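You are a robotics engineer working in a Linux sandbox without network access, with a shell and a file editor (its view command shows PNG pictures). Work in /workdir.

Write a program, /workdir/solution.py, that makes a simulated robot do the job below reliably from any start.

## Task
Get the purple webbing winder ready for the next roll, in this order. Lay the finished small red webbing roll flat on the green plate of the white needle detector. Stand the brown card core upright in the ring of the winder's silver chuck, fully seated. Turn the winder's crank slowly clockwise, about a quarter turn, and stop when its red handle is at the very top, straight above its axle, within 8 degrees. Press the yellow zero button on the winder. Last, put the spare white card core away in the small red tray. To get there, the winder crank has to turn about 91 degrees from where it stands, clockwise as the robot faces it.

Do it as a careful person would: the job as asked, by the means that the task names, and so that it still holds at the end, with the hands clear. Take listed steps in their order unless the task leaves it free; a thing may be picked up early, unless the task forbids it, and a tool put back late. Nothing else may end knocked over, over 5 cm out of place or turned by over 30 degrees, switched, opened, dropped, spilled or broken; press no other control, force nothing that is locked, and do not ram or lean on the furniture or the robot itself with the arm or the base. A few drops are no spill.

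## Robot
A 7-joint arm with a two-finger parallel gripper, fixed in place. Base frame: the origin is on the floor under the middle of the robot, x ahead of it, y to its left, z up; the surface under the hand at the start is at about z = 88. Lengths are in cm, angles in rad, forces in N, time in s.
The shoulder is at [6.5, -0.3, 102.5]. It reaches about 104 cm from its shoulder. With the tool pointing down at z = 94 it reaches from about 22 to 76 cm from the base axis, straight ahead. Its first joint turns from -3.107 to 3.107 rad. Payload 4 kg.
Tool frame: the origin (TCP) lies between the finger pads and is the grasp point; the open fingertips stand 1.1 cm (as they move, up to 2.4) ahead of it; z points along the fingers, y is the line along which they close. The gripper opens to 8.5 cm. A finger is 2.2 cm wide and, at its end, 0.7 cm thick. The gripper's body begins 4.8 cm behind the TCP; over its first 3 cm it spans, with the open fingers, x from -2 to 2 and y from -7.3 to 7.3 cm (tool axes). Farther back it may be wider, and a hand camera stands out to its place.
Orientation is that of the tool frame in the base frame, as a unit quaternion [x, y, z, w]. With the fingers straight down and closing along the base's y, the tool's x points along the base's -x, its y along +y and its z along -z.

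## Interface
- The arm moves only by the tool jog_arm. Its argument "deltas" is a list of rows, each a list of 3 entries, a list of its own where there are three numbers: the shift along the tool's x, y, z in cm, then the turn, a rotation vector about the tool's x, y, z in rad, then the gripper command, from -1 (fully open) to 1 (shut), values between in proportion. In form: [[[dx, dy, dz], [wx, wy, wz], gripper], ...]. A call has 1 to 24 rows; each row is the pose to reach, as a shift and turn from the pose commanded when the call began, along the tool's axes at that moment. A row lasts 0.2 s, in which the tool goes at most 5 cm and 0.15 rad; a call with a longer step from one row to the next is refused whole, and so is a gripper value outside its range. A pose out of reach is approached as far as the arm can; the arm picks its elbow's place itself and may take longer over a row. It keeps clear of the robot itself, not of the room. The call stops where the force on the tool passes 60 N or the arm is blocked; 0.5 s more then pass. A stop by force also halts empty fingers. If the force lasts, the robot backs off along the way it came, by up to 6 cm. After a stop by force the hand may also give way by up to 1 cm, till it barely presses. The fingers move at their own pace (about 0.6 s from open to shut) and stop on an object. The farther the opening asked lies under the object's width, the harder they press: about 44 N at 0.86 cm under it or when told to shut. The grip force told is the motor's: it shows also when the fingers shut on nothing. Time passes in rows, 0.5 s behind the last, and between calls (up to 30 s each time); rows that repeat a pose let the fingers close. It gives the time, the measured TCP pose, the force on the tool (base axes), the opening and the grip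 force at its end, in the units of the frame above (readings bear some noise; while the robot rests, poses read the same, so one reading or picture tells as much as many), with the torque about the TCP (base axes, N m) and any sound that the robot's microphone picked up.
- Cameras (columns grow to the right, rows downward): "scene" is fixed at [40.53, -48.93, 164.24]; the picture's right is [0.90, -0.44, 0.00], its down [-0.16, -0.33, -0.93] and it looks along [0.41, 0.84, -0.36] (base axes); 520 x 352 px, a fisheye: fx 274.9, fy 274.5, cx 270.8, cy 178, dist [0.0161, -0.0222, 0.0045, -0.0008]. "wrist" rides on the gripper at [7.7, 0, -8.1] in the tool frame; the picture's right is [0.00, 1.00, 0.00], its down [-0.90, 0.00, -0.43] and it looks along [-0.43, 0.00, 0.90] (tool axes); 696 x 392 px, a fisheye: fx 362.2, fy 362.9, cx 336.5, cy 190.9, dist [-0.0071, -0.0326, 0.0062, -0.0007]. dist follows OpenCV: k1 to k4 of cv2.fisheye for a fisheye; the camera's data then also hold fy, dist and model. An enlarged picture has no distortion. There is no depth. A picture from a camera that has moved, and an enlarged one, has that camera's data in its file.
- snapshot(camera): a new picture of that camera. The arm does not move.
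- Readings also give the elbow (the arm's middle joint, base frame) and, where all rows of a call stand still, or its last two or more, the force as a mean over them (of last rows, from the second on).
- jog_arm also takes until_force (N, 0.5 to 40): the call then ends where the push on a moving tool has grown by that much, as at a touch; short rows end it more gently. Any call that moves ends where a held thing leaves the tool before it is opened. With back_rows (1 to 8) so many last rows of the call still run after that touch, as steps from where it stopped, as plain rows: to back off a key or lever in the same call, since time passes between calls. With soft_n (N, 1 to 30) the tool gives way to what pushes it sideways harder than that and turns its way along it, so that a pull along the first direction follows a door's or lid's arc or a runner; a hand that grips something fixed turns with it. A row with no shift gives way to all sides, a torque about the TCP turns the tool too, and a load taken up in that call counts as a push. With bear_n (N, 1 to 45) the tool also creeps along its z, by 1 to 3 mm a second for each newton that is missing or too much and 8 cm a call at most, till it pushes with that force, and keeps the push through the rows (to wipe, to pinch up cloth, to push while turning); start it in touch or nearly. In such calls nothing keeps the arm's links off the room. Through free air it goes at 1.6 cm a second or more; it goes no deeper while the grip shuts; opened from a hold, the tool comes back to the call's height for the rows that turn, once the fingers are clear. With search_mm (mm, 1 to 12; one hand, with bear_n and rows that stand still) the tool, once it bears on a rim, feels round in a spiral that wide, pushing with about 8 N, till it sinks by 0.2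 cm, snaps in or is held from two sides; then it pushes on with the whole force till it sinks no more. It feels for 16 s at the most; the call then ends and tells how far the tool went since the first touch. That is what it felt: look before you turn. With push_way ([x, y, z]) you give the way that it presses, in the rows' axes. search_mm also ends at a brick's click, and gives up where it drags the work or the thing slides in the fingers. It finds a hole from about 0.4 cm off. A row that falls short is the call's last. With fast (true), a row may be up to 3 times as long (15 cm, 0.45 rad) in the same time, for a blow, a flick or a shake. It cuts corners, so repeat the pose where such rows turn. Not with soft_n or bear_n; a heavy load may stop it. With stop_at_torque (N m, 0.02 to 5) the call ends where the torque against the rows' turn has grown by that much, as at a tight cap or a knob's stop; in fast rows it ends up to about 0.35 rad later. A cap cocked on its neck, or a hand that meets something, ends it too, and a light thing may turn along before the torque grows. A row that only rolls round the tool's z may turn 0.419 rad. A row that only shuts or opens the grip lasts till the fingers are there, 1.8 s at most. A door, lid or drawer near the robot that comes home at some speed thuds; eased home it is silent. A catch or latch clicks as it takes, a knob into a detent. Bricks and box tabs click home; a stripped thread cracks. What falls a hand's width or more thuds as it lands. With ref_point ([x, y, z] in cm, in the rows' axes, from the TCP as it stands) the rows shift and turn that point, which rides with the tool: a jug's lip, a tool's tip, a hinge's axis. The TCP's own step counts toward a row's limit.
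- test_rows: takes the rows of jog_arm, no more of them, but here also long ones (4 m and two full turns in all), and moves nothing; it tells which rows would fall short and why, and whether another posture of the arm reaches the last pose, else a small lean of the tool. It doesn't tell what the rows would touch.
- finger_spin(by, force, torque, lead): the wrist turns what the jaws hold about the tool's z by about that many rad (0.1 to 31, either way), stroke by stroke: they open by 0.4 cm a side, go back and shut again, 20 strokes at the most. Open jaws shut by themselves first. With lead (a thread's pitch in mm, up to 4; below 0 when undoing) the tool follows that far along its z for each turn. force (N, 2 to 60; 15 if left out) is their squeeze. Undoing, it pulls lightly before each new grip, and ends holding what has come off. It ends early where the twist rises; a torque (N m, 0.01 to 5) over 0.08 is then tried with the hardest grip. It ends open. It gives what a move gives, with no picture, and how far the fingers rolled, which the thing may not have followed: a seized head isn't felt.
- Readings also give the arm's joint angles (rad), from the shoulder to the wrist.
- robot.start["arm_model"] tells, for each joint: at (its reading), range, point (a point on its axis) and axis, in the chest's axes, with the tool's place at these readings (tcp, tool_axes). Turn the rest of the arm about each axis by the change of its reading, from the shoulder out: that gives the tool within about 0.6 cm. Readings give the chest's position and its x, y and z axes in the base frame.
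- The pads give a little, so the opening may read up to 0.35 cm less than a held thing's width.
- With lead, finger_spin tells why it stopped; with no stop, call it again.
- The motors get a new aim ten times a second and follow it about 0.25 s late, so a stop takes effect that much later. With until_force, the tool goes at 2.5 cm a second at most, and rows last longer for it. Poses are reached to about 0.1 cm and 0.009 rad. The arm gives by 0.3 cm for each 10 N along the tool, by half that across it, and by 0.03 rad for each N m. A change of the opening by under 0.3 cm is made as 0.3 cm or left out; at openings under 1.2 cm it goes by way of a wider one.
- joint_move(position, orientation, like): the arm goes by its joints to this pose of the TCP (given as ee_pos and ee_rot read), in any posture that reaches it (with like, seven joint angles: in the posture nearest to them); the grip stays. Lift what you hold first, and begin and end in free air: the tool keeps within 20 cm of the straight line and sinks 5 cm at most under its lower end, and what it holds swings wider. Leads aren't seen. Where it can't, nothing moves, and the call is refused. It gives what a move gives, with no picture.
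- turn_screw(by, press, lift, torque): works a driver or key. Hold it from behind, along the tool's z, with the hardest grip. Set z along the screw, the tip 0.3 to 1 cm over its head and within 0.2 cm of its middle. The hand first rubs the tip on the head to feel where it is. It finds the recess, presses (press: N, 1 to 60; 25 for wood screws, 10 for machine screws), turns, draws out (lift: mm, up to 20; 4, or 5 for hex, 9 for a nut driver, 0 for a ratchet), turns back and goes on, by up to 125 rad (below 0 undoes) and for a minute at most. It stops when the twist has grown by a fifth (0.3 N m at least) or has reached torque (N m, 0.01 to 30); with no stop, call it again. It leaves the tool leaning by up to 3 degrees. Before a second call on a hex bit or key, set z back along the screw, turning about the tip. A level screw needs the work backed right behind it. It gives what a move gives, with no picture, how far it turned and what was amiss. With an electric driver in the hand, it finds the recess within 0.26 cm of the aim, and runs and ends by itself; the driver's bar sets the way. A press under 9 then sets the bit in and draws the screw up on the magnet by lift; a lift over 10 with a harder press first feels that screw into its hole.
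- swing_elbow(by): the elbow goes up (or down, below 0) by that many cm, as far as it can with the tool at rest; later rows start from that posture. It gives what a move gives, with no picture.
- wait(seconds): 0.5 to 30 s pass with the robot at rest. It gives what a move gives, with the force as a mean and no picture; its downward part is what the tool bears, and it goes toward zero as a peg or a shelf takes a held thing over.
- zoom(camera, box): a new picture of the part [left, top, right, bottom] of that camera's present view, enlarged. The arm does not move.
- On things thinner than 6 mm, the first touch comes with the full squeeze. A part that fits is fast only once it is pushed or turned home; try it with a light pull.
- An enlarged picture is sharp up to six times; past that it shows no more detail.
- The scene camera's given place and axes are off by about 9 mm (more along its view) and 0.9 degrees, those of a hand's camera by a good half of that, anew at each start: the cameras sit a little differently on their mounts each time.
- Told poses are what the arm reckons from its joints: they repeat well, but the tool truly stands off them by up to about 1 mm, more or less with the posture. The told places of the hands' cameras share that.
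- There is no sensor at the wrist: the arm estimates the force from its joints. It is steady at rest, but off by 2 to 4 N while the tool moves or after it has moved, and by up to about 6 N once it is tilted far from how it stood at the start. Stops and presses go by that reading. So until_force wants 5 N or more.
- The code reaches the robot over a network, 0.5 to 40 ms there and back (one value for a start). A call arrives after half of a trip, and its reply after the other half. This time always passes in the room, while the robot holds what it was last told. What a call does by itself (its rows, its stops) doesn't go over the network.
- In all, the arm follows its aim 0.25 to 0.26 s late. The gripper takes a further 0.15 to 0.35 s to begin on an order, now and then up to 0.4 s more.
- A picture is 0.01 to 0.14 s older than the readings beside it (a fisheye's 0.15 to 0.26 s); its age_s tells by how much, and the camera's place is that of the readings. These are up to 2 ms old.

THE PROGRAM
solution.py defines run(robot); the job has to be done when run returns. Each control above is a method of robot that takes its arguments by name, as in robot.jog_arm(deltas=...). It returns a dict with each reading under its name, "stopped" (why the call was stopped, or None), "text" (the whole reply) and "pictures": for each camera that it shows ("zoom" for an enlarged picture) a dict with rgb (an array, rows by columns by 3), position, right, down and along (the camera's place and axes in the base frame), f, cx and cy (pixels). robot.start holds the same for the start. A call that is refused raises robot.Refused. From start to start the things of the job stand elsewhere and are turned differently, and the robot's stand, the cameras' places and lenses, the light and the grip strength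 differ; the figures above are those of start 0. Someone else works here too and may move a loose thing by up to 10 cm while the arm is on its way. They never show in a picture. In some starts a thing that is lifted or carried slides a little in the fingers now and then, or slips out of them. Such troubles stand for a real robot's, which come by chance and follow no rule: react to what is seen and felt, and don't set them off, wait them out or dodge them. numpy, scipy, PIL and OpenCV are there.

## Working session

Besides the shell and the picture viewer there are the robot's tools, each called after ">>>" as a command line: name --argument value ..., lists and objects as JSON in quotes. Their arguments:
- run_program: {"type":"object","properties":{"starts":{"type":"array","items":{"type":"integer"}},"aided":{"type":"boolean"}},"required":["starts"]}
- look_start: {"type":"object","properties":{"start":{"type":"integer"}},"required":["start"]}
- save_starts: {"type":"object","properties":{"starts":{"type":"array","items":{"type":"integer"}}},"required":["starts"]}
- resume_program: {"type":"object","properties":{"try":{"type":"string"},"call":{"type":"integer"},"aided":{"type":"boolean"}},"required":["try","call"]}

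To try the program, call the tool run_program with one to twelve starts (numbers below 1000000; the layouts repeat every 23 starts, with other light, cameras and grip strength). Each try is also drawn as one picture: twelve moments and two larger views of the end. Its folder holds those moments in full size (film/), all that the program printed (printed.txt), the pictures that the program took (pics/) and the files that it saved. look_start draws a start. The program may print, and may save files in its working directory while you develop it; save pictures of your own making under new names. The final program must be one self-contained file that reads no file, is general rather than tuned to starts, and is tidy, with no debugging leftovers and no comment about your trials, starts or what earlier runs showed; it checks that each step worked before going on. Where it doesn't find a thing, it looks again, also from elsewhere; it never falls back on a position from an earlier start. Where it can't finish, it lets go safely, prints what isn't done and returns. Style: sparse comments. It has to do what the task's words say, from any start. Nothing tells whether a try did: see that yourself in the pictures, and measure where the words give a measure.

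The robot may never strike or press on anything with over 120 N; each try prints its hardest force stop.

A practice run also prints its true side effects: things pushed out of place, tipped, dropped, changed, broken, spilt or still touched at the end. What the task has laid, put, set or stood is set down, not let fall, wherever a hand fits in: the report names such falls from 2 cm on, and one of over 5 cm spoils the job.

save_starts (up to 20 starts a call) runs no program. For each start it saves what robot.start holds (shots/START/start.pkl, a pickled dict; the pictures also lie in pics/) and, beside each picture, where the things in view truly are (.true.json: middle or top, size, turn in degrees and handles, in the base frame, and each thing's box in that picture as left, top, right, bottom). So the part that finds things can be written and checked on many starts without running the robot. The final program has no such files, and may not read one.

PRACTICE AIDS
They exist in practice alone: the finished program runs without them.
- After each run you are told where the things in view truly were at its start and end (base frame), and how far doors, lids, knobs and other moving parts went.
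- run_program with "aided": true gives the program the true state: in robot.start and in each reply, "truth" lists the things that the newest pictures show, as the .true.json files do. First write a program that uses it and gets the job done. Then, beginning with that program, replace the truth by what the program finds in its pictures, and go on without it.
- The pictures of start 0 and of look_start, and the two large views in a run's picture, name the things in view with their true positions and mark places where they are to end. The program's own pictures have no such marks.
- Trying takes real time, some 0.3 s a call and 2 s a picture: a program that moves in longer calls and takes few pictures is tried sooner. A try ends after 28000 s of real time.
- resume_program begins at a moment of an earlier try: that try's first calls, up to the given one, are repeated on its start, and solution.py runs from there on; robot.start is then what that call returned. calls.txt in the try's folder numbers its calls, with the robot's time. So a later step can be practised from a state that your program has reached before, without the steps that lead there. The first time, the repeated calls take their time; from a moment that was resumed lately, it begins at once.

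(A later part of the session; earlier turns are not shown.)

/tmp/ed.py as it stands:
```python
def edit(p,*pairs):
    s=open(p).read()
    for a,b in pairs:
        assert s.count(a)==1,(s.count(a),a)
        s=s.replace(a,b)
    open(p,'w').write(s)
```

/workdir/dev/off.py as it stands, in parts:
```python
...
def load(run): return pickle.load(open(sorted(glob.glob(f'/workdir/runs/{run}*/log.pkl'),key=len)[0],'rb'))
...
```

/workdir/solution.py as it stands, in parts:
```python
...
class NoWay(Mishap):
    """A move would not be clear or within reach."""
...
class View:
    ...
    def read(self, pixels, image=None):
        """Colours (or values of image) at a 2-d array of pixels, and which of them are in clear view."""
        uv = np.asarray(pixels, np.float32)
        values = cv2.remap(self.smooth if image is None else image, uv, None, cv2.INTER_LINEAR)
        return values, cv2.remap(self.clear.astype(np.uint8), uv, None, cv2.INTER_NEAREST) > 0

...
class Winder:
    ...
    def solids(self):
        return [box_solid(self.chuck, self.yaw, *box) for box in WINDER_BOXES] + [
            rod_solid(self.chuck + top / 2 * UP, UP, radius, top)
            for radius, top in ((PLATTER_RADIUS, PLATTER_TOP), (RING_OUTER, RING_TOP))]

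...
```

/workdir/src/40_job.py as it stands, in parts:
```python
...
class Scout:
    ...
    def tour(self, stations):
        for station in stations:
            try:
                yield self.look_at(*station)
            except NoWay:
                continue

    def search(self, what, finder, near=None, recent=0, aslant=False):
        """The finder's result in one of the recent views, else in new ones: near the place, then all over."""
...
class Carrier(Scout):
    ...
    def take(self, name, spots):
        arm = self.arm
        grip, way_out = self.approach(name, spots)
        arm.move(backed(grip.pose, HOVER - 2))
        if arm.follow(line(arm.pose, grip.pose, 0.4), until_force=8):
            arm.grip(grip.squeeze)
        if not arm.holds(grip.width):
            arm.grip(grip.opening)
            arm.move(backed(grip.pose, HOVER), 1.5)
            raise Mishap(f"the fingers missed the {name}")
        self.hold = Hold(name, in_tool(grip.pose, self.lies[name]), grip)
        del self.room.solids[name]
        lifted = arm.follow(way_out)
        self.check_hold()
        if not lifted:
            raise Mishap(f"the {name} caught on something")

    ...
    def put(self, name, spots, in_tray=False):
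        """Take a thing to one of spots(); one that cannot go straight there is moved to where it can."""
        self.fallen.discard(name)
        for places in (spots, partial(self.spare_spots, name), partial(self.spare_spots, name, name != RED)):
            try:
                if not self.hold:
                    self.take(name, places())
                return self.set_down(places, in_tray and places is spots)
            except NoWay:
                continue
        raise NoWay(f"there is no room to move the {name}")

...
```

>>> run_program --starts '[2001,2002,2003,2004,2005,2006,2007,2008,2009,2010,2011,2012]'

```text
start 2001: the program ran to its end; ended at 270 s after 140 calls; force stops 0; side effects: none; picture: runs/030_start2001/film.png
truly, at the start (base frame, cm): small webbing roll middle [55.8, 27.0, 101.8], turned 179.0 degrees; needle detector plate top [71.8, -18.0, 94.3], turned -90.0 degrees; card core middle [39.4, 30.4, 90.7], turned 159.0 degrees; winder chuck top [55.8, 27.0, 99.4], turned -1.0 degrees; winder crank middle [44.1, 31.0, 97.4], turned to 88.9 degrees (shut 0.0, open 360.0); webbing winder zero button middle [70.8, 27.0, 104.5], slid to -0.0 (shut 0.0, open 0.4); card core middle [38.0, 44.0, 90.7], turned -85.0 degrees; red tray middle [37.9, -23.1, 90.7], turned -12.0 degrees; winder chuck middle [55.8, 27.0, 99.5], turned to 88.9 degrees (shut 0.0, open 360.0)
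truly, at the end (base frame, cm): small webbing roll middle [69.6, -17.9, 95.5], turned 134.0 degrees; needle detector plate top [71.8, -18.0, 94.3], turned -90.0 degrees; card core middle [55.9, 26.9, 102.1], turned -125.0 degrees; winder chuck top [55.8, 27.0, 99.4], turned 91.0 degrees; winder crank middle [44.1, 26.9, 101.5], turned to 181.5 degrees (shut 0.0, open 360.0); webbing winder zero button middle [70.8, 27.0, 104.5], slid to -0.0 (shut 0.0, open 0.4); card core middle [37.9, -23.1, 91.1], turned 140.0 degrees; red tray middle [37.9, -23.1, 90.7], turned -12.0 degrees; winder chuck middle [55.8, 27.0, 99.5], turned to 181.5 degrees (shut 0.0, open 360.0)
truly, parts that move: winder crank turns from 0 (shut) to 360 (open) degrees: 88.9 at the start, 88.6 to 181.5 on the way, 181.5 at the end; webbing winder zero button slides from 0 (shut) to 4 (open) mm: -0 at the start, -0 to 4 on the way, -0 at the end; winder chuck turns from 0 (shut) to 360 (open) degrees: 88.9 at the start, 88.6 to 181.5 on the way, 181.5 at the end; counting scale sample button slides from 0 (shut) to 4 (open) mm: -0 at the start, -0 to -0 on the way, -0 at the end; sample size dial turns from 0 (shut) to 140 (open) degrees: 0 at the start, 0 to 0 on the way, 0 at the end; winder chuck turns from 0 (shut) to 360 (open) degrees: 88.9 at the start, 88.8 to 181.5 on the way, 181.5 at the end; detector gain dial turns from 0 (shut) to 140 (open) degrees: 0 at the start, 0 to 0 on the way, 0 at the end; needle detector power switch turns from 0 (shut) to 90 (open) degrees: 0 at the start, 0 to 0 on the way, 0 at the end

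start 2002: the program ran to its end; ended at 245 s after 130 calls; force stops 0; side effects: none; picture: runs/030_start2002/film.png
truly, at the start (base frame, cm): small webbing roll middle [60.8, 22.0, 101.8], turned 179.0 degrees; needle detector plate top [76.8, -23.0, 94.3], turned -90.0 degrees; card core middle [33.2, 39.5, 90.7], turned -131.0 degrees; winder chuck top [60.8, 22.0, 99.4], turned -1.0 degrees; winder crank middle [49.1, 26.0, 97.4], turned to 88.9 degrees (shut 0.0, open 360.0); webbing winder zero button middle [75.8, 22.0, 104.5], slid to -0.0 (shut 0.0, open 0.4); card core middle [54.4, 40.8, 90.7], turned -68.0 degrees; red tray middle [43.8, -22.5, 90.7], turned -113.0 degrees; winder chuck middle [60.8, 22.0, 99.5], turned to 88.9 degrees (shut 0.0, open 360.0); needle detector power switch middle [90.7, -7.0, 101.5], turned to 0.0 degrees (shut 0.0, open 90.0); detector gain dial middle [90.7, -15.5, 101.5], turned to 0.0 degrees (shut 0.0, open 140.0); detector test card middle [45.7, -44.0, 88.4], turned -90.0 degrees
truly, at the end (base frame, cm): small webbing roll middle [70.6, -22.8, 95.5], turned 179.0 degrees; needle detector plate top [76.8, -23.0, 94.3], turned -90.0 degrees; card core middle [60.9, 22.0, 102.1], turned -74.0 degrees; winder chuck top [60.8, 22.0, 99.4], turned 90.0 degrees; winder crank middle [49.1, 22.0, 101.5], turned to 179.9 degrees (shut 0.0, open 360.0); webbing winder zero button middle [75.8, 22.0, 104.5], slid to -0.0 (shut 0.0, open 0.4); card core middle [43.8, -22.3, 91.1], turned -148.0 degrees; red tray middle [43.8, -22.5, 90.7], turned -113.0 degrees; winder chuck middle [60.8, 22.0, 99.5], turned to 179.9 degrees (shut 0.0, open 360.0)
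truly, parts that move: winder crank turns from 0 (shut) to 360 (open) degrees: 88.9 at the start, 88.1 to 179.9 on the way, 179.9 at the end; webbing winder zero button slides from 0 (shut) to 4 (open) mm: -0 at the start, -0 to 4 on the way, -0 at the end; winder chuck turns from 0 (shut) to 360 (open) degrees: 88.9 at the start, 88.1 to 179.9 on the way, 179.9 at the end; needle detector power switch turns from 0 (shut) to 90 (open) degrees: 0 at the start, 0 to 0 on the way, 0 at the end; detector gain dial turns from 0 (shut) to 140 (open) degrees: 0 at the start, 0 to 0 on the way, 0 at the end; counting scale sample button slides from 0 (shut) to 4 (open) mm: -0 at the start, -0 to -0 on the way, -0 at the end; sample size dial turns from 0 (shut) to 140 (open) degrees: 0 at the start, 0 to 0 on the way, 0 at the end; supply platter turns from 0 (shut) to 360 (open) degrees: -0 at the start, -71.2 to -0 on the way, -71.2 at the end

start 2003: the program ran to its end; ended at 255 s after 128 calls; force stops 0; side effects: none; picture: runs/030_start2003/film.png
truly, at the start (base frame, cm): small webbing roll middle [55.8, 32.0, 101.8], turned 179.0 degrees; needle detector plate top [71.8, -13.0, 94.3], turned -90.0 degrees; card core middle [47.6, 53.9, 90.7], turned 170.0 degrees; winder chuck top [55.8, 32.0, 99.4], turned -1.0 degrees; winder crank middle [44.1, 36.0, 97.4], turned to 88.9 degrees (shut 0.0, open 360.0); webbing winder zero button middle [70.8, 32.0, 104.5], slid to -0.0 (shut 0.0, open 0.4); card core middle [28.5, 48.0, 90.7], turned -151.0 degrees; red tray middle [35.3, 6.0, 90.7], turned -60.0 degrees; winder chuck middle [55.8, 32.0, 99.5], turned to 88.9 degrees (shut 0.0, open 360.0)
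truly, at the end (base frame, cm): small webbing roll middle [69.7, -12.7, 95.5], turned 135.0 degrees; needle detector plate top [71.8, -13.0, 94.3], turned -90.0 degrees; card core middle [55.9, 32.0, 102.1], turned -99.0 degrees; winder chuck top [55.8, 32.0, 99.4], turned 89.0 degrees; winder crank middle [44.1, 32.0, 101.5], turned to 179.4 degrees (shut 0.0, open 360.0); webbing winder zero button middle [70.8, 32.0, 104.5], slid to -0.0 (shut 0.0, open 0.4); card core middle [35.3, 5.8, 91.1], turned 160.0 degrees; red tray middle [35.3, 6.0, 90.7], turned -60.0 degrees; winder chuck middle [55.8, 32.0, 99.5], turned to 179.4 degrees (shut 0.0, open 360.0)
truly, parts that move: winder crank turns from 0 (shut) to 360 (open) degrees: 88.9 at the start, 87.8 to 179.4 on the way, 179.4 at the end; webbing winder zero button slides from 0 (shut) to 4 (open) mm: -0 at the start, -0 to 4 on the way, -0 at the end; winder chuck turns from 0 (shut) to 360 (open) degrees: 88.9 at the start, 87.8 to 179.4 on the way, 179.4 at the end; counting scale sample button slides from 0 (shut) to 4 (open) mm: -0 at the start, -0 to -0 on the way, -0 at the end; detector gain dial turns from 0 (shut) to 140 (open) degrees: 0 at the start, 0 to 0 on the way, 0 at the end; needle detector power switch turns from 0 (shut) to 90 (open) degrees: 0 at the start, 0 to 0 on the way, 0 at the end; sample size dial turns from 0 (shut) to 140 (open) degrees: 0 at the start, 0 to 0 on the way, 0 at the end; supply platter turns from 0 (shut) to 360 (open) degrees: -0 at the start, -71 to -0 on the way, -71 at the end

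start 2004: the program ran to its end; ended at 245 s after 127 calls; force stops 0; side effects: none; picture: runs/030_start2004/film.png
truly, at the start (base frame, cm): small webbing roll middle [50.8, 27.0, 101.8], turned 179.0 degrees; needle detector plate top [66.8, -18.0, 94.3], turned -90.0 degrees; card core middle [28.4, 52.7, 90.7], turned 38.0 degrees; winder chuck top [50.8, 27.0, 99.4], turned -1.0 degrees; winder crank middle [39.1, 31.0, 97.4], turned to 88.9 degrees (shut 0.0, open 360.0); webbing winder zero button middle [65.8, 27.0, 104.5], slid to -0.0 (shut 0.0, open 0.4); card core middle [30.9, 32.2, 90.7], turned 166.0 degrees; red tray middle [38.4, -6.2, 90.7], turned -131.0 degrees; winder chuck middle [50.8, 27.0, 99.5], turned to 88.9 degrees (shut 0.0, open 360.0); needle detector power switch middle [80.7, -2.0, 101.5], turned to 0.0 degrees (shut 0.0, open 90.0)
truly, at the end (base frame, cm): small webbing roll middle [64.8, -17.9, 95.5], turned 133.0 degrees; needle detector plate top [66.8, -18.0, 94.3], turned -90.0 degrees; card core middle [50.9, 27.0, 102.1], turned 89.0 degrees; winder chuck top [50.8, 27.0, 99.4], turned 92.0 degrees; winder crank middle [39.1, 26.9, 101.5], turned to 181.6 degrees (shut 0.0, open 360.0); webbing winder zero button middle [65.8, 27.0, 104.5], slid to -0.0 (shut 0.0, open 0.4); card core middle [38.4, -6.1, 91.1], turned 81.0 degrees; red tray middle [38.4, -6.2, 90.7], turned -131.0 degrees; winder chuck middle [50.8, 27.0, 99.5], turned to 181.6 degrees (shut 0.0, open 360.0)
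truly, parts that move: winder crank turns from 0 (shut) to 360 (open) degrees: 88.9 at the start, 88.5 to 181.6 on the way, 181.6 at the end; webbing winder zero button slides from 0 (shut) to 4 (open) mm: -0 at the start, -0 to 4 on the way, -0 at the end; winder chuck turns from 0 (shut) to 360 (open) degrees: 88.9 at the start, 88.5 to 181.6 on the way, 181.6 at the end; needle detector power switch turns from 0 (shut) to 90 (open) degrees: 0 at the start, 0 to 0 on the way, 0 at the end; counting scale sample button slides from 0 (shut) to 4 (open) mm: -0 at the start, -0 to -0 on the way, -0 at the end; detector gain dial turns from 0 (shut) to 140 (open) degrees: 0 at the start, 0 to 0 on the way, 0 at the end; sample size dial turns from 0 (shut) to 140 (open) degrees: 0 at the start, 0 to 0 on the way, 0 at the end; supply platter turns from 0 (shut) to 360 (open) degrees: -0 at the start, -71.2 to -0 on the way, -71.2 at the end

start 2005: the program ran to its end; ended at 258 s after 134 calls; force stops 0; side effects: none; picture: runs/030_start2005/film.png
truly, at the start (base frame, cm): small webbing roll middle [50.8, 27.0, 101.8], turned 179.0 degrees; needle detector plate top [66.8, -18.0, 94.3], turned -90.0 degrees; card core middle [34.9, 46.8, 90.7], turned 138.0 degrees; winder chuck top [50.8, 27.0, 99.4], turned -1.0 degrees; winder crank middle [39.1, 31.0, 97.4], turned to 88.9 degrees (shut 0.0, open 360.0); webbing winder zero button middle [65.8, 27.0, 104.5], slid to -0.0 (shut 0.0, open 0.4); card core middle [58.0, 42.8, 90.7], turned 52.0 degrees; red tray middle [32.6, -1.3, 90.7], turned -124.0 degrees; winder chuck middle [50.8, 27.0, 99.5], turned to 88.9 degrees (shut 0.0, open 360.0); needle detector power switch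 middle [80.7, -2.0, 101.5], turned to 0.0 degrees (shut 0.0, open 90.0)
truly, at the end (base frame, cm): small webbing roll middle [64.6, -17.7, 95.5], turned 135.0 degrees; needle detector plate top [66.8, -18.0, 94.3], turned -90.0 degrees; card core middle [50.6, 27.1, 102.1], turned -171.0 degrees; winder chuck top [50.8, 27.0, 99.4], turned 87.0 degrees; winder crank middle [39.1, 27.2, 101.5], turned to 177.0 degrees (shut 0.0, open 360.0); webbing winder zero button middle [65.8, 27.0, 104.5], slid to -0.0 (shut 0.0, open 0.4); card core middle [32.6, -1.3, 91.1], turned -8.0 degrees; red tray middle [32.6, -1.3, 90.7], turned -124.0 degrees; winder chuck middle [50.8, 27.0, 99.5], turned to 177.0 degrees (shut 0.0, open 360.0)
truly, parts that move: winder crank turns from 0 (shut) to 360 (open) degrees: 88.9 at the start, 88.4 to 177 on the way, 177 at the end; webbing winder zero button slides from 0 (shut) to 4 (open) mm: -0 at the start, -0 to 4 on the way, -0 at the end; winder chuck turns from 0 (shut) to 360 (open) degrees: 88.9 at the start, 88.4 to 177 on the way, 177 at the end; needle detector power switch turns from 0 (shut) to 90 (open) degrees: 0 at the start, 0 to 0 on the way, 0 at the end; counting scale sample button slides from 0 (shut) to 4 (open) mm: -0 at the start, -0 to -0 on the way, -0 at the end; detector gain dial turns from 0 (shut) to 140 (open) degrees: 0 at the start, 0 to 0 on the way, 0 at the end; sample size dial turns from 0 (shut) to 140 (open) degrees: 0 at the start, 0 to 0 on the way, 0 at the end; supply platter turns from 0 (shut) to 360 (open) degrees: -0 at the start, -67.9 to -0 on the way, -67.9 at the end

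start 2006: the program ran to its end; ended at 273 s after 147 calls; force stops 0; side effects: none; picture: runs/030_start2006/film.png
truly, at the start (base frame, cm): small webbing roll middle [55.8, 22.0, 101.8], turned 179.0 degrees; needle detector plate top [71.8, -23.0, 94.3], turned -90.0 degrees; card core middle [37.6, 43.3, 90.7], turned -36.0 degrees; winder chuck top [55.8, 22.0, 99.4], turned -1.0 degrees; winder crank middle [44.1, 26.0, 97.4], turned to 88.9 degrees (shut 0.0, open 360.0); webbing winder zero button middle [70.8, 22.0, 104.5], slid to -0.0 (shut 0.0, open 0.4); card core middle [40.3, 30.1, 90.7], turned -96.0 degrees; red tray middle [47.0, -11.3, 90.7], turned -177.0 degrees; winder chuck middle [55.8, 22.0, 99.5], turned to 88.9 degrees (shut 0.0, open 360.0)
truly, at the end (base frame, cm): small webbing roll middle [69.8, -23.0, 95.5], turned 164.0 degrees; needle detector plate top [71.8, -23.0, 94.3], turned -90.0 degrees; card core middle [55.6, 22.1, 102.1], turned 28.0 degrees; winder chuck top [55.8, 22.0, 99.4], turned 92.0 degrees; winder crank middle [44.1, 21.8, 101.5], turned to 182.0 degrees (shut 0.0, open 360.0); webbing winder zero button middle [70.8, 22.0, 104.5], slid to -0.0 (shut 0.0, open 0.4); card core middle [47.2, -11.3, 91.1], turned 159.0 degrees; red tray middle [47.0, -11.3, 90.7], turned -177.0 degrees; winder chuck middle [55.8, 22.0, 99.5], turned to 182.0 degrees (shut 0.0, open 360.0)
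truly, parts that move: winder crank turns from 0 (shut) to 360 (open) degrees: 88.9 at the start, 88.7 to 184 on the way, 182 at the end; webbing winder zero button slides from 0 (shut) to 4 (open) mm: -0 at the start, -0 to 4 on the way, -0 at the end; winder chuck turns from 0 (shut) to 360 (open) degrees: 88.9 at the start, 88.7 to 184 on the way, 182 at the end; counting scale sample button slides from 0 (shut) to 4 (open) mm: -0 at the start, -0 to -0 on the way, -0 at the end; sample size dial turns from 0 (shut) to 140 (open) degrees: 0 at the start, 0 to 0 on the way, 0 at the end; detector gain dial turns from 0 (shut) to 140 (open) degrees: 0 at the start, 0 to 0 on the way, 0 at the end; needle detector power switch turns from 0 (shut) to 90 (open) degrees: 0 at the start, 0 to 0 on the way, 0 at the end; supply platter turns from 0 (shut) to 360 (open) degrees: -0 at the start, -72.8 to -0 on the way, -72.8 at the end

start 2007: the program ran to its end; ended at 256 s after 130 calls; force stops 0; side effects: none; picture: runs/030_start2007/film.png
truly, at the start (base frame, cm): small webbing roll middle [60.8, 27.0, 101.8], turned 179.0 degrees; needle detector plate top [76.8, -18.0, 94.3], turned -90.0 degrees; card core middle [43.0, 48.3, 90.7], turned -27.0 degrees; winder chuck top [60.8, 27.0, 99.4], turned -1.0 degrees; winder crank middle [49.1, 31.0, 97.4], turned to 88.9 degrees (shut 0.0, open 360.0); webbing winder zero button middle [75.8, 27.0, 104.5], slid to -0.0 (shut 0.0, open 0.4); card core middle [54.7, 49.4, 90.7], turned 30.0 degrees; red tray middle [36.7, -18.6, 90.7], turned -161.0 degrees; winder chuck middle [60.8, 27.0, 99.5], turned to 88.9 degrees (shut 0.0, open 360.0)
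truly, at the end (base frame, cm): small webbing roll middle [72.5, -18.0, 95.5], turned -167.0 degrees; needle detector plate top [76.8, -18.0, 94.3], turned -90.0 degrees; card core middle [60.8, 26.8, 102.1], turned 38.0 degrees; winder chuck top [60.8, 27.0, 99.4], turned 90.0 degrees; winder crank middle [49.1, 26.9, 101.5], turned to 180.5 degrees (shut 0.0, open 360.0); webbing winder zero button middle [75.8, 27.0, 104.5], slid to -0.0 (shut 0.0, open 0.4); card core middle [36.8, -18.9, 91.1], turned -67.0 degrees; red tray middle [36.7, -18.6, 90.7], turned -161.0 degrees; winder chuck middle [60.8, 27.0, 99.5], turned to 180.5 degrees (shut 0.0, open 360.0)
truly, parts that move: winder crank turns from 0 (shut) to 360 (open) degrees: 88.9 at the start, 88.6 to 180.5 on the way, 180.5 at the end; webbing winder zero button slides from 0 (shut) to 4 (open) mm: -0 at the start, -0 to 3.6 on the way, -0 at the end; winder chuck turns from 0 (shut) to 360 (open) degrees: 88.9 at the start, 88.6 to 180.5 on the way, 180.5 at the end; counting scale sample button slides from 0 (shut) to 4 (open) mm: -0 at the start, -0 to -0 on the way, -0 at the end; detector gain dial turns from 0 (shut) to 140 (open) degrees: 0 at the start, 0 to 0 on the way, 0 at the end; needle detector power switch turns from 0 (shut) to 90 (open) degrees: 0 at the start, 0 to 0 on the way, 0 at the end; sample size dial turns from 0 (shut) to 140 (open) degrees: 0 at the start, 0 to 0 on the way, 0 at the end; supply platter turns from 0 (shut) to 360 (open) degrees: -0 at the start, -71.1 to -0 on the way, -71.1 at the end

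start 2008: the program ran to its end; ended at 282 s after 152 calls; force stops 0; side effects: none; picture: runs/030_start2008/film.png
truly, at the start (base frame, cm): small webbing roll middle [50.8, 27.0, 101.8], turned 179.0 degrees; needle detector plate top [66.8, -18.0, 94.3], turned -90.0 degrees; card core middle [35.8, 23.4, 90.7], turned 30.0 degrees; winder chuck top [50.8, 27.0, 99.4], turned -1.0 degrees; winder crank middle [39.1, 31.0, 97.4], turned to 88.9 degrees (shut 0.0, open 360.0); webbing winder zero button middle [65.8, 27.0, 104.5], slid to -0.0 (shut 0.0, open 0.4); card core middle [25.2, 52.5, 90.7], turned -107.0 degrees; red tray middle [33.7, -10.3, 90.7], turned -109.0 degrees; winder chuck middle [50.8, 27.0, 99.5], turned to 88.9 degrees (shut 0.0, open 360.0)
truly, at the end (base frame, cm): small webbing roll middle [64.9, -17.8, 95.5], turned 135.0 degrees; needle detector plate top [66.8, -18.0, 94.3], turned -90.0 degrees; card core middle [50.8, 27.0, 102.1], turned 120.0 degrees; winder chuck top [50.8, 27.0, 99.4], turned 92.0 degrees; winder crank middle [39.1, 26.8, 101.5], turned to 182.5 degrees (shut 0.0, open 360.0); webbing winder zero button middle [65.8, 27.0, 104.5], slid to -0.0 (shut 0.0, open 0.4); card core middle [33.6, -10.4, 91.1], turned 153.0 degrees; red tray middle [33.7, -10.3, 90.7], turned -109.0 degrees; winder chuck middle [50.8, 27.0, 99.5], turned to 182.5 degrees (shut 0.0, open 360.0)
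truly, parts that move: winder crank turns from 0 (shut) to 360 (open) degrees: 88.9 at the start, 88.8 to 182.6 on the way, 182.5 at the end; webbing winder zero button slides from 0 (shut) to 4 (open) mm: -0 at the start, -0 to 4 on the way, -0 at the end; winder chuck turns from 0 (shut) to 360 (open) degrees: 88.9 at the start, 88.8 to 182.6 on the way, 182.5 at the end; counting scale sample button slides from 0 (shut) to 4 (open) mm: -0 at the start, -0 to -0 on the way, -0 at the end; detector gain dial turns from 0 (shut) to 140 (open) degrees: 0 at the start, 0 to 0 on the way, 0 at the end; needle detector power switch turns from 0 (shut) to 90 (open) degrees: 0 at the start, 0 to 0 on the way, 0 at the end; sample size dial turns from 0 (shut) to 140 (open) degrees: 0 at the start, 0 to 0 on the way, 0 at the end; supply platter turns from 0 (shut) to 360 (open) degrees: -0 at the start, -71.8 to -0 on the way, -71.8 at the end
Trying again: the fingers missed the brown core.

start 2009: the program ran to its end; ended at 248 s after 129 calls; force stops 0; side effects: none; picture: runs/030_start2009/film.png
truly, at the start (base frame, cm): small webbing roll middle [50.8, 27.0, 101.8], turned 179.0 degrees; needle detector plate top [66.8, -18.0, 94.3], turned -90.0 degrees; card core middle [23.2, 46.8, 90.7], turned -65.0 degrees; winder chuck top [50.8, 27.0, 99.4], turned -1.0 degrees; winder crank middle [39.1, 31.0, 97.4], turned to 88.9 degrees (shut 0.0, open 360.0); webbing winder zero button middle [65.8, 27.0, 104.5], slid to -0.0 (shut 0.0, open 0.4); card core middle [65.1, 42.4, 90.7], turned -118.0 degrees; red tray middle [27.7, 18.0, 90.7], turned 91.0 degrees; winder chuck middle [50.8, 27.0, 99.5], turned to 88.9 degrees (shut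 0.0, open 360.0)
truly, at the end (base frame, cm): small webbing roll middle [64.7, -17.9, 95.5], turned 136.0 degrees; needle detector plate top [66.8, -18.0, 94.3], turned -90.0 degrees; card core middle [50.9, 27.0, 102.1], turned -19.0 degrees; winder chuck top [50.8, 27.0, 99.4], turned 92.0 degrees; winder crank middle [39.1, 26.9, 101.5], turned to 181.8 degrees (shut 0.0, open 360.0); webbing winder zero button middle [65.8, 27.0, 104.5], slid to -0.0 (shut 0.0, open 0.4); card core middle [27.8, 18.3, 91.1], turned -148.0 degrees; red tray middle [27.7, 18.0, 90.7], turned 91.0 degrees; winder chuck middle [50.8, 27.0, 99.5], turned to 181.8 degrees (shut 0.0, open 360.0)
truly, parts that move: winder crank turns from 0 (shut) to 360 (open) degrees: 88.9 at the start, 88.7 to 181.8 on the way, 181.8 at the end; webbing winder zero button slides from 0 (shut) to 4 (open) mm: -0 at the start, -0 to 4 on the way, -0 at the end; winder chuck turns from 0 (shut) to 360 (open) degrees: 88.9 at the start, 88.7 to 181.8 on the way, 181.8 at the end; counting scale sample button slides from 0 (shut) to 4 (open) mm: -0 at the start, -0 to -0 on the way, -0 at the end; detector gain dial turns from 0 (shut) to 140 (open) degrees: 0 at the start, 0 to 0 on the way, 0 at the end; needle detector power switch turns from 0 (shut) to 90 (open) degrees: 0 at the start, 0 to 0 on the way, 0 at the end; sample size dial turns from 0 (shut) to 140 (open) degrees: 0 at the start, 0 to 0 on the way, 0 at the end; supply platter turns from 0 (shut) to 360 (open) degrees: -0 at the start, -72.1 to -0 on the way, -72.1 at the end

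start 2010: the program ran to its end; ended at 303 s after 156 calls; force stops 0; side effects: none; picture: runs/030_start2010/film.png
truly, at the start (base frame, cm): small webbing roll middle [60.8, 32.0, 101.8], turned 179.0 degrees; needle detector plate top [76.8, -13.0, 94.3], turned -90.0 degrees; card core middle [41.4, 36.4, 90.7], turned -134.0 degrees; winder chuck top [60.8, 32.0, 99.4], turned -1.0 degrees; winder crank middle [49.1, 36.0, 97.4], turned to 88.9 degrees (shut 0.0, open 360.0); webbing winder zero button middle [75.8, 32.0, 104.5], slid to -0.0 (shut 0.0, open 0.4); card core middle [42.6, 56.6, 90.7], turned -131.0 degrees; red tray middle [37.3, -6.6, 90.7], turned -33.0 degrees; detector test card middle [36.0, -34.0, 88.4], turned -90.0 degrees; winder chuck middle [60.8, 32.0, 99.5], turned to 88.9 degrees (shut 0.0, open 360.0)
truly, at the end (base frame, cm): small webbing roll middle [74.8, -12.9, 95.5], turned -178.0 degrees; needle detector plate top [76.8, -13.0, 94.3], turned -90.0 degrees; card core middle [60.8, 32.1, 102.1], turned -34.0 degrees; winder chuck top [60.8, 32.0, 99.4], turned 93.0 degrees; winder crank middle [49.1, 31.8, 101.5], turned to 182.8 degrees (shut 0.0, open 360.0); webbing winder zero button middle [75.8, 32.0, 104.5], slid to -0.0 (shut 0.0, open 0.4); card core middle [37.4, -6.7, 91.1], turned -132.0 degrees; red tray middle [37.3, -6.6, 90.7], turned -33.0 degrees; winder chuck middle [60.8, 32.0, 99.5], turned to 182.8 degrees (shut 0.0, open 360.0)
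truly, parts that move: winder crank turns from 0 (shut) to 360 (open) degrees: 88.9 at the start, 88.7 to 182.8 on the way, 182.8 at the end; webbing winder zero button slides from 0 (shut) to 4 (open) mm: -0 at the start, -0 to 4 on the way, -0 at the end; winder chuck turns from 0 (shut) to 360 (open) degrees: 88.9 at the start, 88.7 to 182.8 on the way, 182.8 at the end; counting scale sample button slides from 0 (shut) to 4 (open) mm: -0 at the start, -0 to -0 on the way, -0 at the end; detector gain dial turns from 0 (shut) to 140 (open) degrees: 0 at the start, 0 to 0 on the way, 0 at the end; needle detector power switch turns from 0 (shut) to 90 (open) degrees: 0 at the start, 0 to 0 on the way, 0 at the end; sample size dial turns from 0 (shut) to 140 (open) degrees: 0 at the start, 0 to 0 on the way, 0 at the end; supply platter turns from 0 (shut) to 360 (open) degrees: -0 at the start, -73.3 to -0 on the way, -73.3 at the end

start 2011: the program ran to its end; ended at 243 s after 129 calls; force stops 0; side effects: none; picture: runs/030_start2011/film.png
truly, at the start (base frame, cm): small webbing roll middle [50.8, 27.0, 101.8], turned 179.0 degrees; needle detector plate top [66.8, -18.0, 94.3], turned -90.0 degrees; card core middle [31.3, 30.9, 90.7], turned -77.0 degrees; winder chuck top [50.8, 27.0, 99.4], turned -1.0 degrees; winder crank middle [39.1, 31.0, 97.4], turned to 88.9 degrees (shut 0.0, open 360.0); webbing winder zero button middle [65.8, 27.0, 104.5], slid to -0.0 (shut 0.0, open 0.4); card core middle [29.9, 39.6, 90.7], turned 20.0 degrees; red tray middle [38.5, -0.2, 90.7], turned 96.0 degrees; winder chuck middle [50.8, 27.0, 99.5], turned to 88.9 degrees (shut 0.0, open 360.0)
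truly, at the end (base frame, cm): small webbing roll middle [64.5, -18.0, 95.5], turned 133.0 degrees; needle detector plate top [66.8, -18.0, 94.3], turned -90.0 degrees; card core middle [50.8, 27.0, 102.1], turned -20.0 degrees; winder chuck top [50.8, 27.0, 99.4], turned 90.0 degrees; winder crank middle [39.1, 27.0, 101.5], turned to 180.0 degrees (shut 0.0, open 360.0); webbing winder zero button middle [65.8, 27.0, 104.5], slid to -0.0 (shut 0.0, open 0.4); card core middle [38.4, -0.1, 91.1], turned -42.0 degrees; red tray middle [38.5, -0.2, 90.7], turned 96.0 degrees; winder chuck middle [50.8, 27.0, 99.5], turned to 180.0 degrees (shut 0.0, open 360.0)
truly, parts that move: winder crank turns from 0 (shut) to 360 (open) degrees: 88.9 at the start, 88.3 to 180 on the way, 180 at the end; webbing winder zero button slides from 0 (shut) to 4 (open) mm: -0 at the start, -0 to 4 on the way, -0 at the end; winder chuck turns from 0 (shut) to 360 (open) degrees: 88.9 at the start, 88.3 to 180 on the way, 180 at the end; counting scale sample button slides from 0 (shut) to 4 (open) mm: -0 at the start, -0 to -0 on the way, -0 at the end; detector gain dial turns from 0 (shut) to 140 (open) degrees: 0 at the start, 0 to 0 on the way, 0 at the end; needle detector power switch turns from 0 (shut) to 90 (open) degrees: 0 at the start, 0 to 0 on the way, 0 at the end; sample size dial turns from 0 (shut) to 140 (open) degrees: 0 at the start, 0 to 0 on the way, 0 at the end; supply platter turns from 0 (shut) to 360 (open) degrees: -0 at the start, -71.1 to -0 on the way, -71.1 at the end

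start 2012: the program ran to its end; ended at 278 s after 148 calls; force stops 0; side effects: none; picture: runs/030_start2012/film.png
truly, at the start (base frame, cm): small webbing roll middle [50.8, 27.0, 101.8], turned 179.0 degrees; needle detector plate top [66.8, -18.0, 94.3], turned -90.0 degrees; card core middle [28.2, 38.0, 90.7], turned 174.0 degrees; winder chuck top [50.8, 27.0, 99.4], turned -1.0 degrees; winder crank middle [39.1, 31.0, 97.4], turned to 88.9 degrees (shut 0.0, open 360.0); webbing winder zero button middle [65.8, 27.0, 104.5], slid to -0.0 (shut 0.0, open 0.4); card core middle [39.6, 45.7, 90.7], turned -140.0 degrees; red tray middle [33.8, 13.4, 90.7], turned 19.0 degrees; winder chuck middle [50.8, 27.0, 99.5], turned to 88.9 degrees (shut 0.0, open 360.0)
truly, at the end (base frame, cm): small webbing roll middle [63.9, -8.4, 95.5], turned 132.0 degrees; needle detector plate top [66.8, -18.0, 94.3], turned -90.0 degrees; card core middle [50.8, 27.0, 102.1], turned -126.0 degrees; winder chuck top [50.8, 27.0, 99.4], turned 91.0 degrees; winder crank middle [39.1, 26.9, 101.5], turned to 180.7 degrees (shut 0.0, open 360.0); webbing winder zero button middle [65.8, 27.0, 104.5], slid to -0.0 (shut 0.0, open 0.4); card core middle [33.7, 13.4, 91.1], turned -123.0 degrees; red tray middle [33.8, 13.4, 90.7], turned 19.0 degrees; winder chuck middle [50.8, 27.0, 99.5], turned to 180.7 degrees (shut 0.0, open 360.0)
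truly, parts that move: winder crank turns from 0 (shut) to 360 (open) degrees: 88.9 at the start, 88.6 to 180.7 on the way, 180.7 at the end; webbing winder zero button slides from 0 (shut) to 4 (open) mm: -0 at the start, -0 to 3.6 on the way, -0 at the end; winder chuck turns from 0 (shut) to 360 (open) degrees: 88.9 at the start, 88.6 to 180.7 on the way, 180.7 at the end; counting scale sample button slides from 0 (shut) to 4 (open) mm: -0 at the start, -0 to -0 on the way, -0 at the end; detector gain dial turns from 0 (shut) to 140 (open) degrees: 0 at the start, 0 to 0 on the way, 0 at the end; needle detector power switch turns from 0 (shut) to 90 (open) degrees: 0 at the start, 0 to 0 on the way, 0 at the end; sample size dial turns from 0 (shut) to 140 (open) degrees: 0 at the start, 0 to 0 on the way, 0 at the end; supply platter turns from 0 (shut) to 360 (open) degrees: -0 at the start, -71.7 to -0 on the way, -71.7 at the end
Trying again: the red roll slipped out of the fingers.
Trying again: the fingers missed the red roll.
```

View /workdir/runs/030_start2012/film.png

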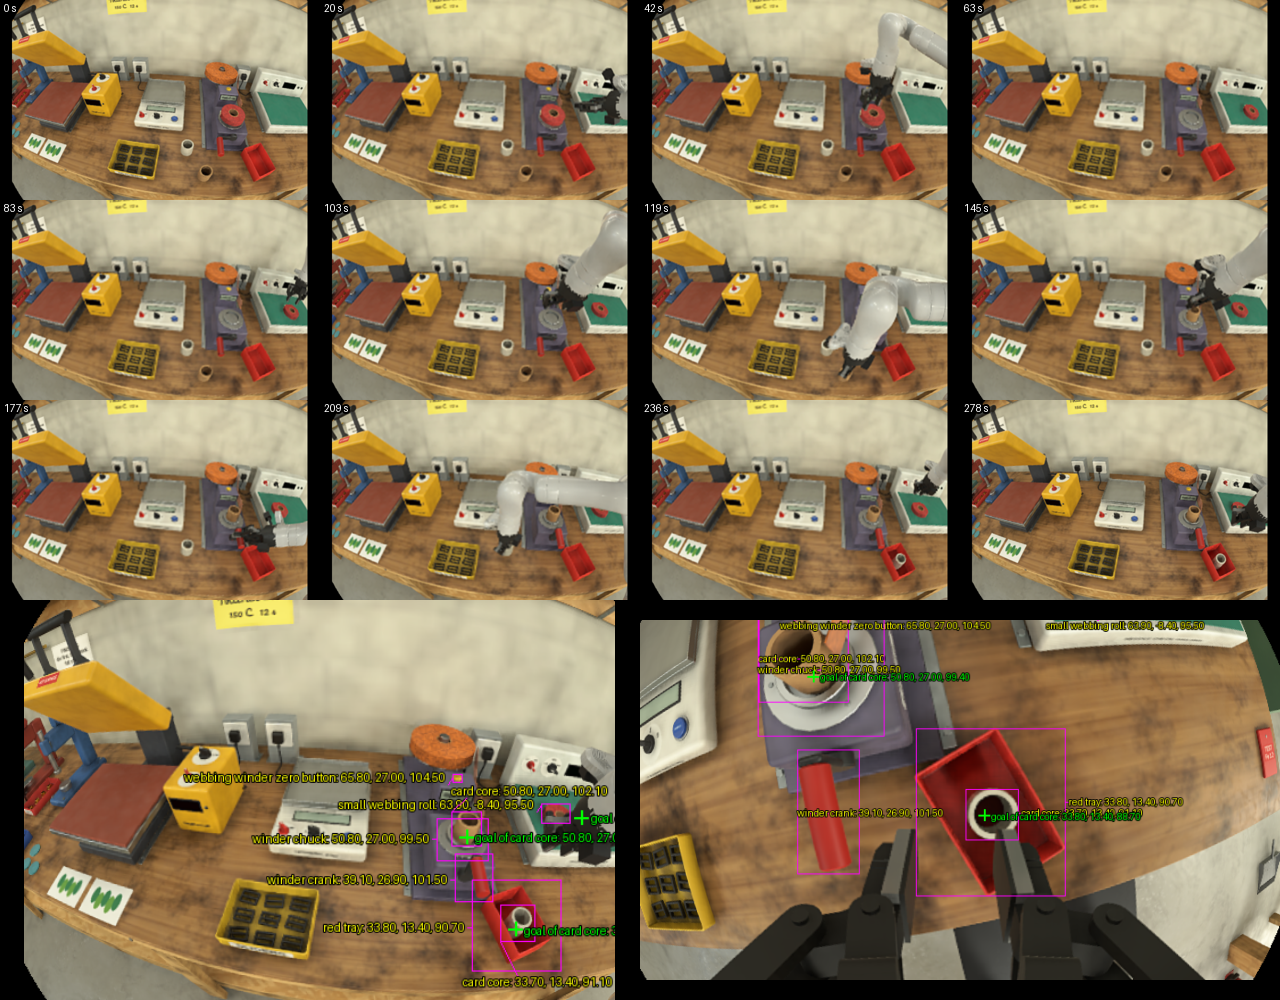

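```bash
cd /workdir; sed -n 18,56p runs/030_start2012/calls.txt | tr '\n' ';'; ls runs/030_start2012/pics | grep png | head -20 | tr '\n' ' '; python - <<'E'
import cv2,glob,numpy as np,json
fs=sorted(glob.glob('runs/030_start2012/pics/*_wrist.png'))[6:15]
T=[]
for f in fs:
    im=cv2.resize(cv2.imread(f),(533,300),interpolation=cv2.INTER_AREA); cv2.putText(im,f.split('/')[-1][:3],(3,25),0,.8,(0,255,0),2); T.append(im)
    print(f[-13:],json.load(open(f[:-3]+'json'))['position'])
cv2.imwrite('v/g.png',np.vstack([np.hstack(T[i:i+3]) for i in range(0,9,3)]))
E
```

```text
18 42.8 s jog_arm;19 42.8 s snapshot;20 43.7 s jog_arm;21 46.6 s jog_arm;22 48.4 s jog_arm;23 50.5 s jog_arm;24 56.1 s jog_arm;25 59.1 s jog_arm;26 59.8 s jog_arm;27 59.8 s snapshot;28 62.7 s jog_arm;29 63.4 s jog_arm;30 63.4 s snapshot;31 69.4 s jog_arm;32 71.3 s jog_arm;33 72.0 s jog_arm;34 72.0 s snapshot;35 74.9 s jog_arm;36 75.6 s jog_arm;37 75.6 s snapshot;38 83.1 s jog_arm;39 83.8 s jog_arm;40 83.8 s snapshot;41 84.6 s jog_arm;42 87.3 s jog_arm;43 88.2 s jog_arm;44 89.7 s jog_arm;45 92.7 s jog_arm;46 93.4 s jog_arm;47 93.4 s snapshot;48 96.8 s jog_arm;49 97.5 s jog_arm;50 97.5 s snapshot;51 103.3 s jog_arm;52 104.8 s jog_arm;53 105.5 s jog_arm;54 105.6 s snapshot;55 108.3 s jog_arm;56 109.1 s jog_arm;000_scene.png 000_wrist.png 005_wrist.png 009_wrist.png 013_wrist.png 016_wrist.png 020_wrist.png 024_wrist.png 034_wrist.png 038_wrist.png 043_wrist.png 047_wrist.png 051_wrist.png 060_wrist.png 063_wrist.png 068_wrist.png 072_wrist.png 075_wrist.png 079_wrist.png 087_wrist.png 024_wrist.png [55.46, 34.11, 118.06]
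034_wrist.png [64.01, -7.64, 123.97]
038_wrist.png [57.47, -26.01, 121.7]
043_wrist.png [37.38, 37.01, 127.55]
047_wrist.png [37.27, 17.06, 127.53]
051_wrist.png [71.1, -15.94, 111.77]
060_wrist.png [63.34, -7.07, 121.44]
063_wrist.png [59.82, -17.72, 121.63]
068_wrist.png [37.31, 37.0, 127.44]
```

View /workdir/v/g.png

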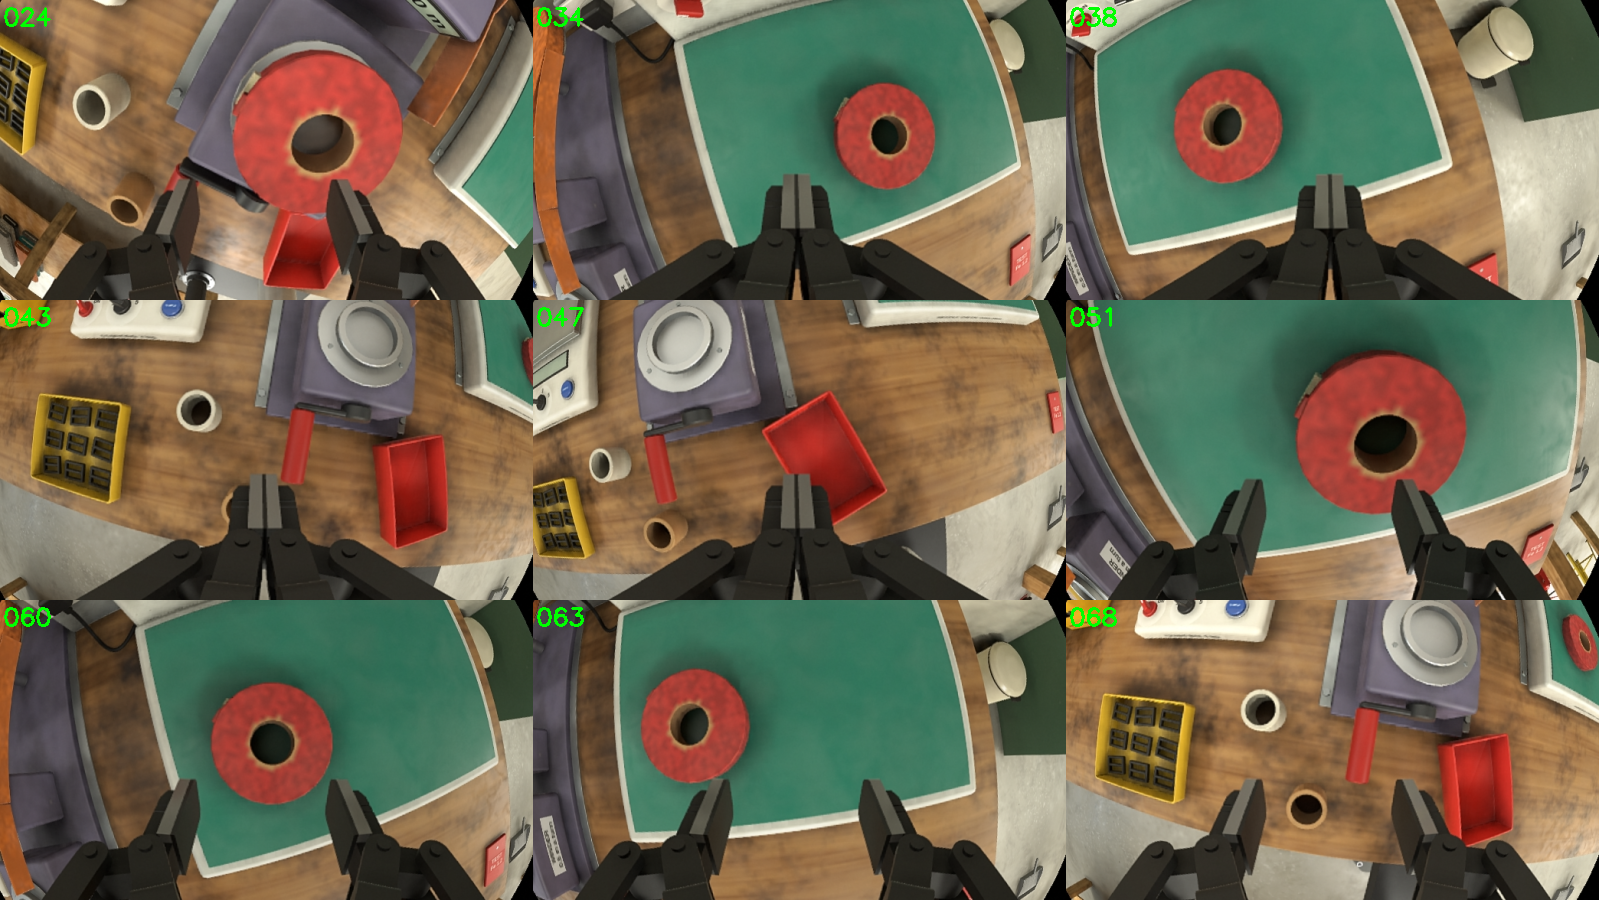

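```bash
cd /workdir; cat > /tmp/e.py <<'E'
exec(open('/tmp/ed.py').read())
edit('src/40_job.py',
('''        self.fallen.discard(name)
        for places in''','''        for places in'''),
('''                continue
        raise NoWay(f"there is no room to move the {name}")''','''                continue
        self.fallen.discard(name)
        raise NoWay(f"there is no room to move the {name}")'''),
('''        del self.room.solids[name]
''','''        self.fallen.discard(name)
        del self.room.solids[name]
'''))
E
python /tmp/e.py; cat src/*.py > solution.py; python -c "import solution"; md5sum solution.py
```

```text
dbfa95ba17933be3523137cb904e460f  solution.py
```

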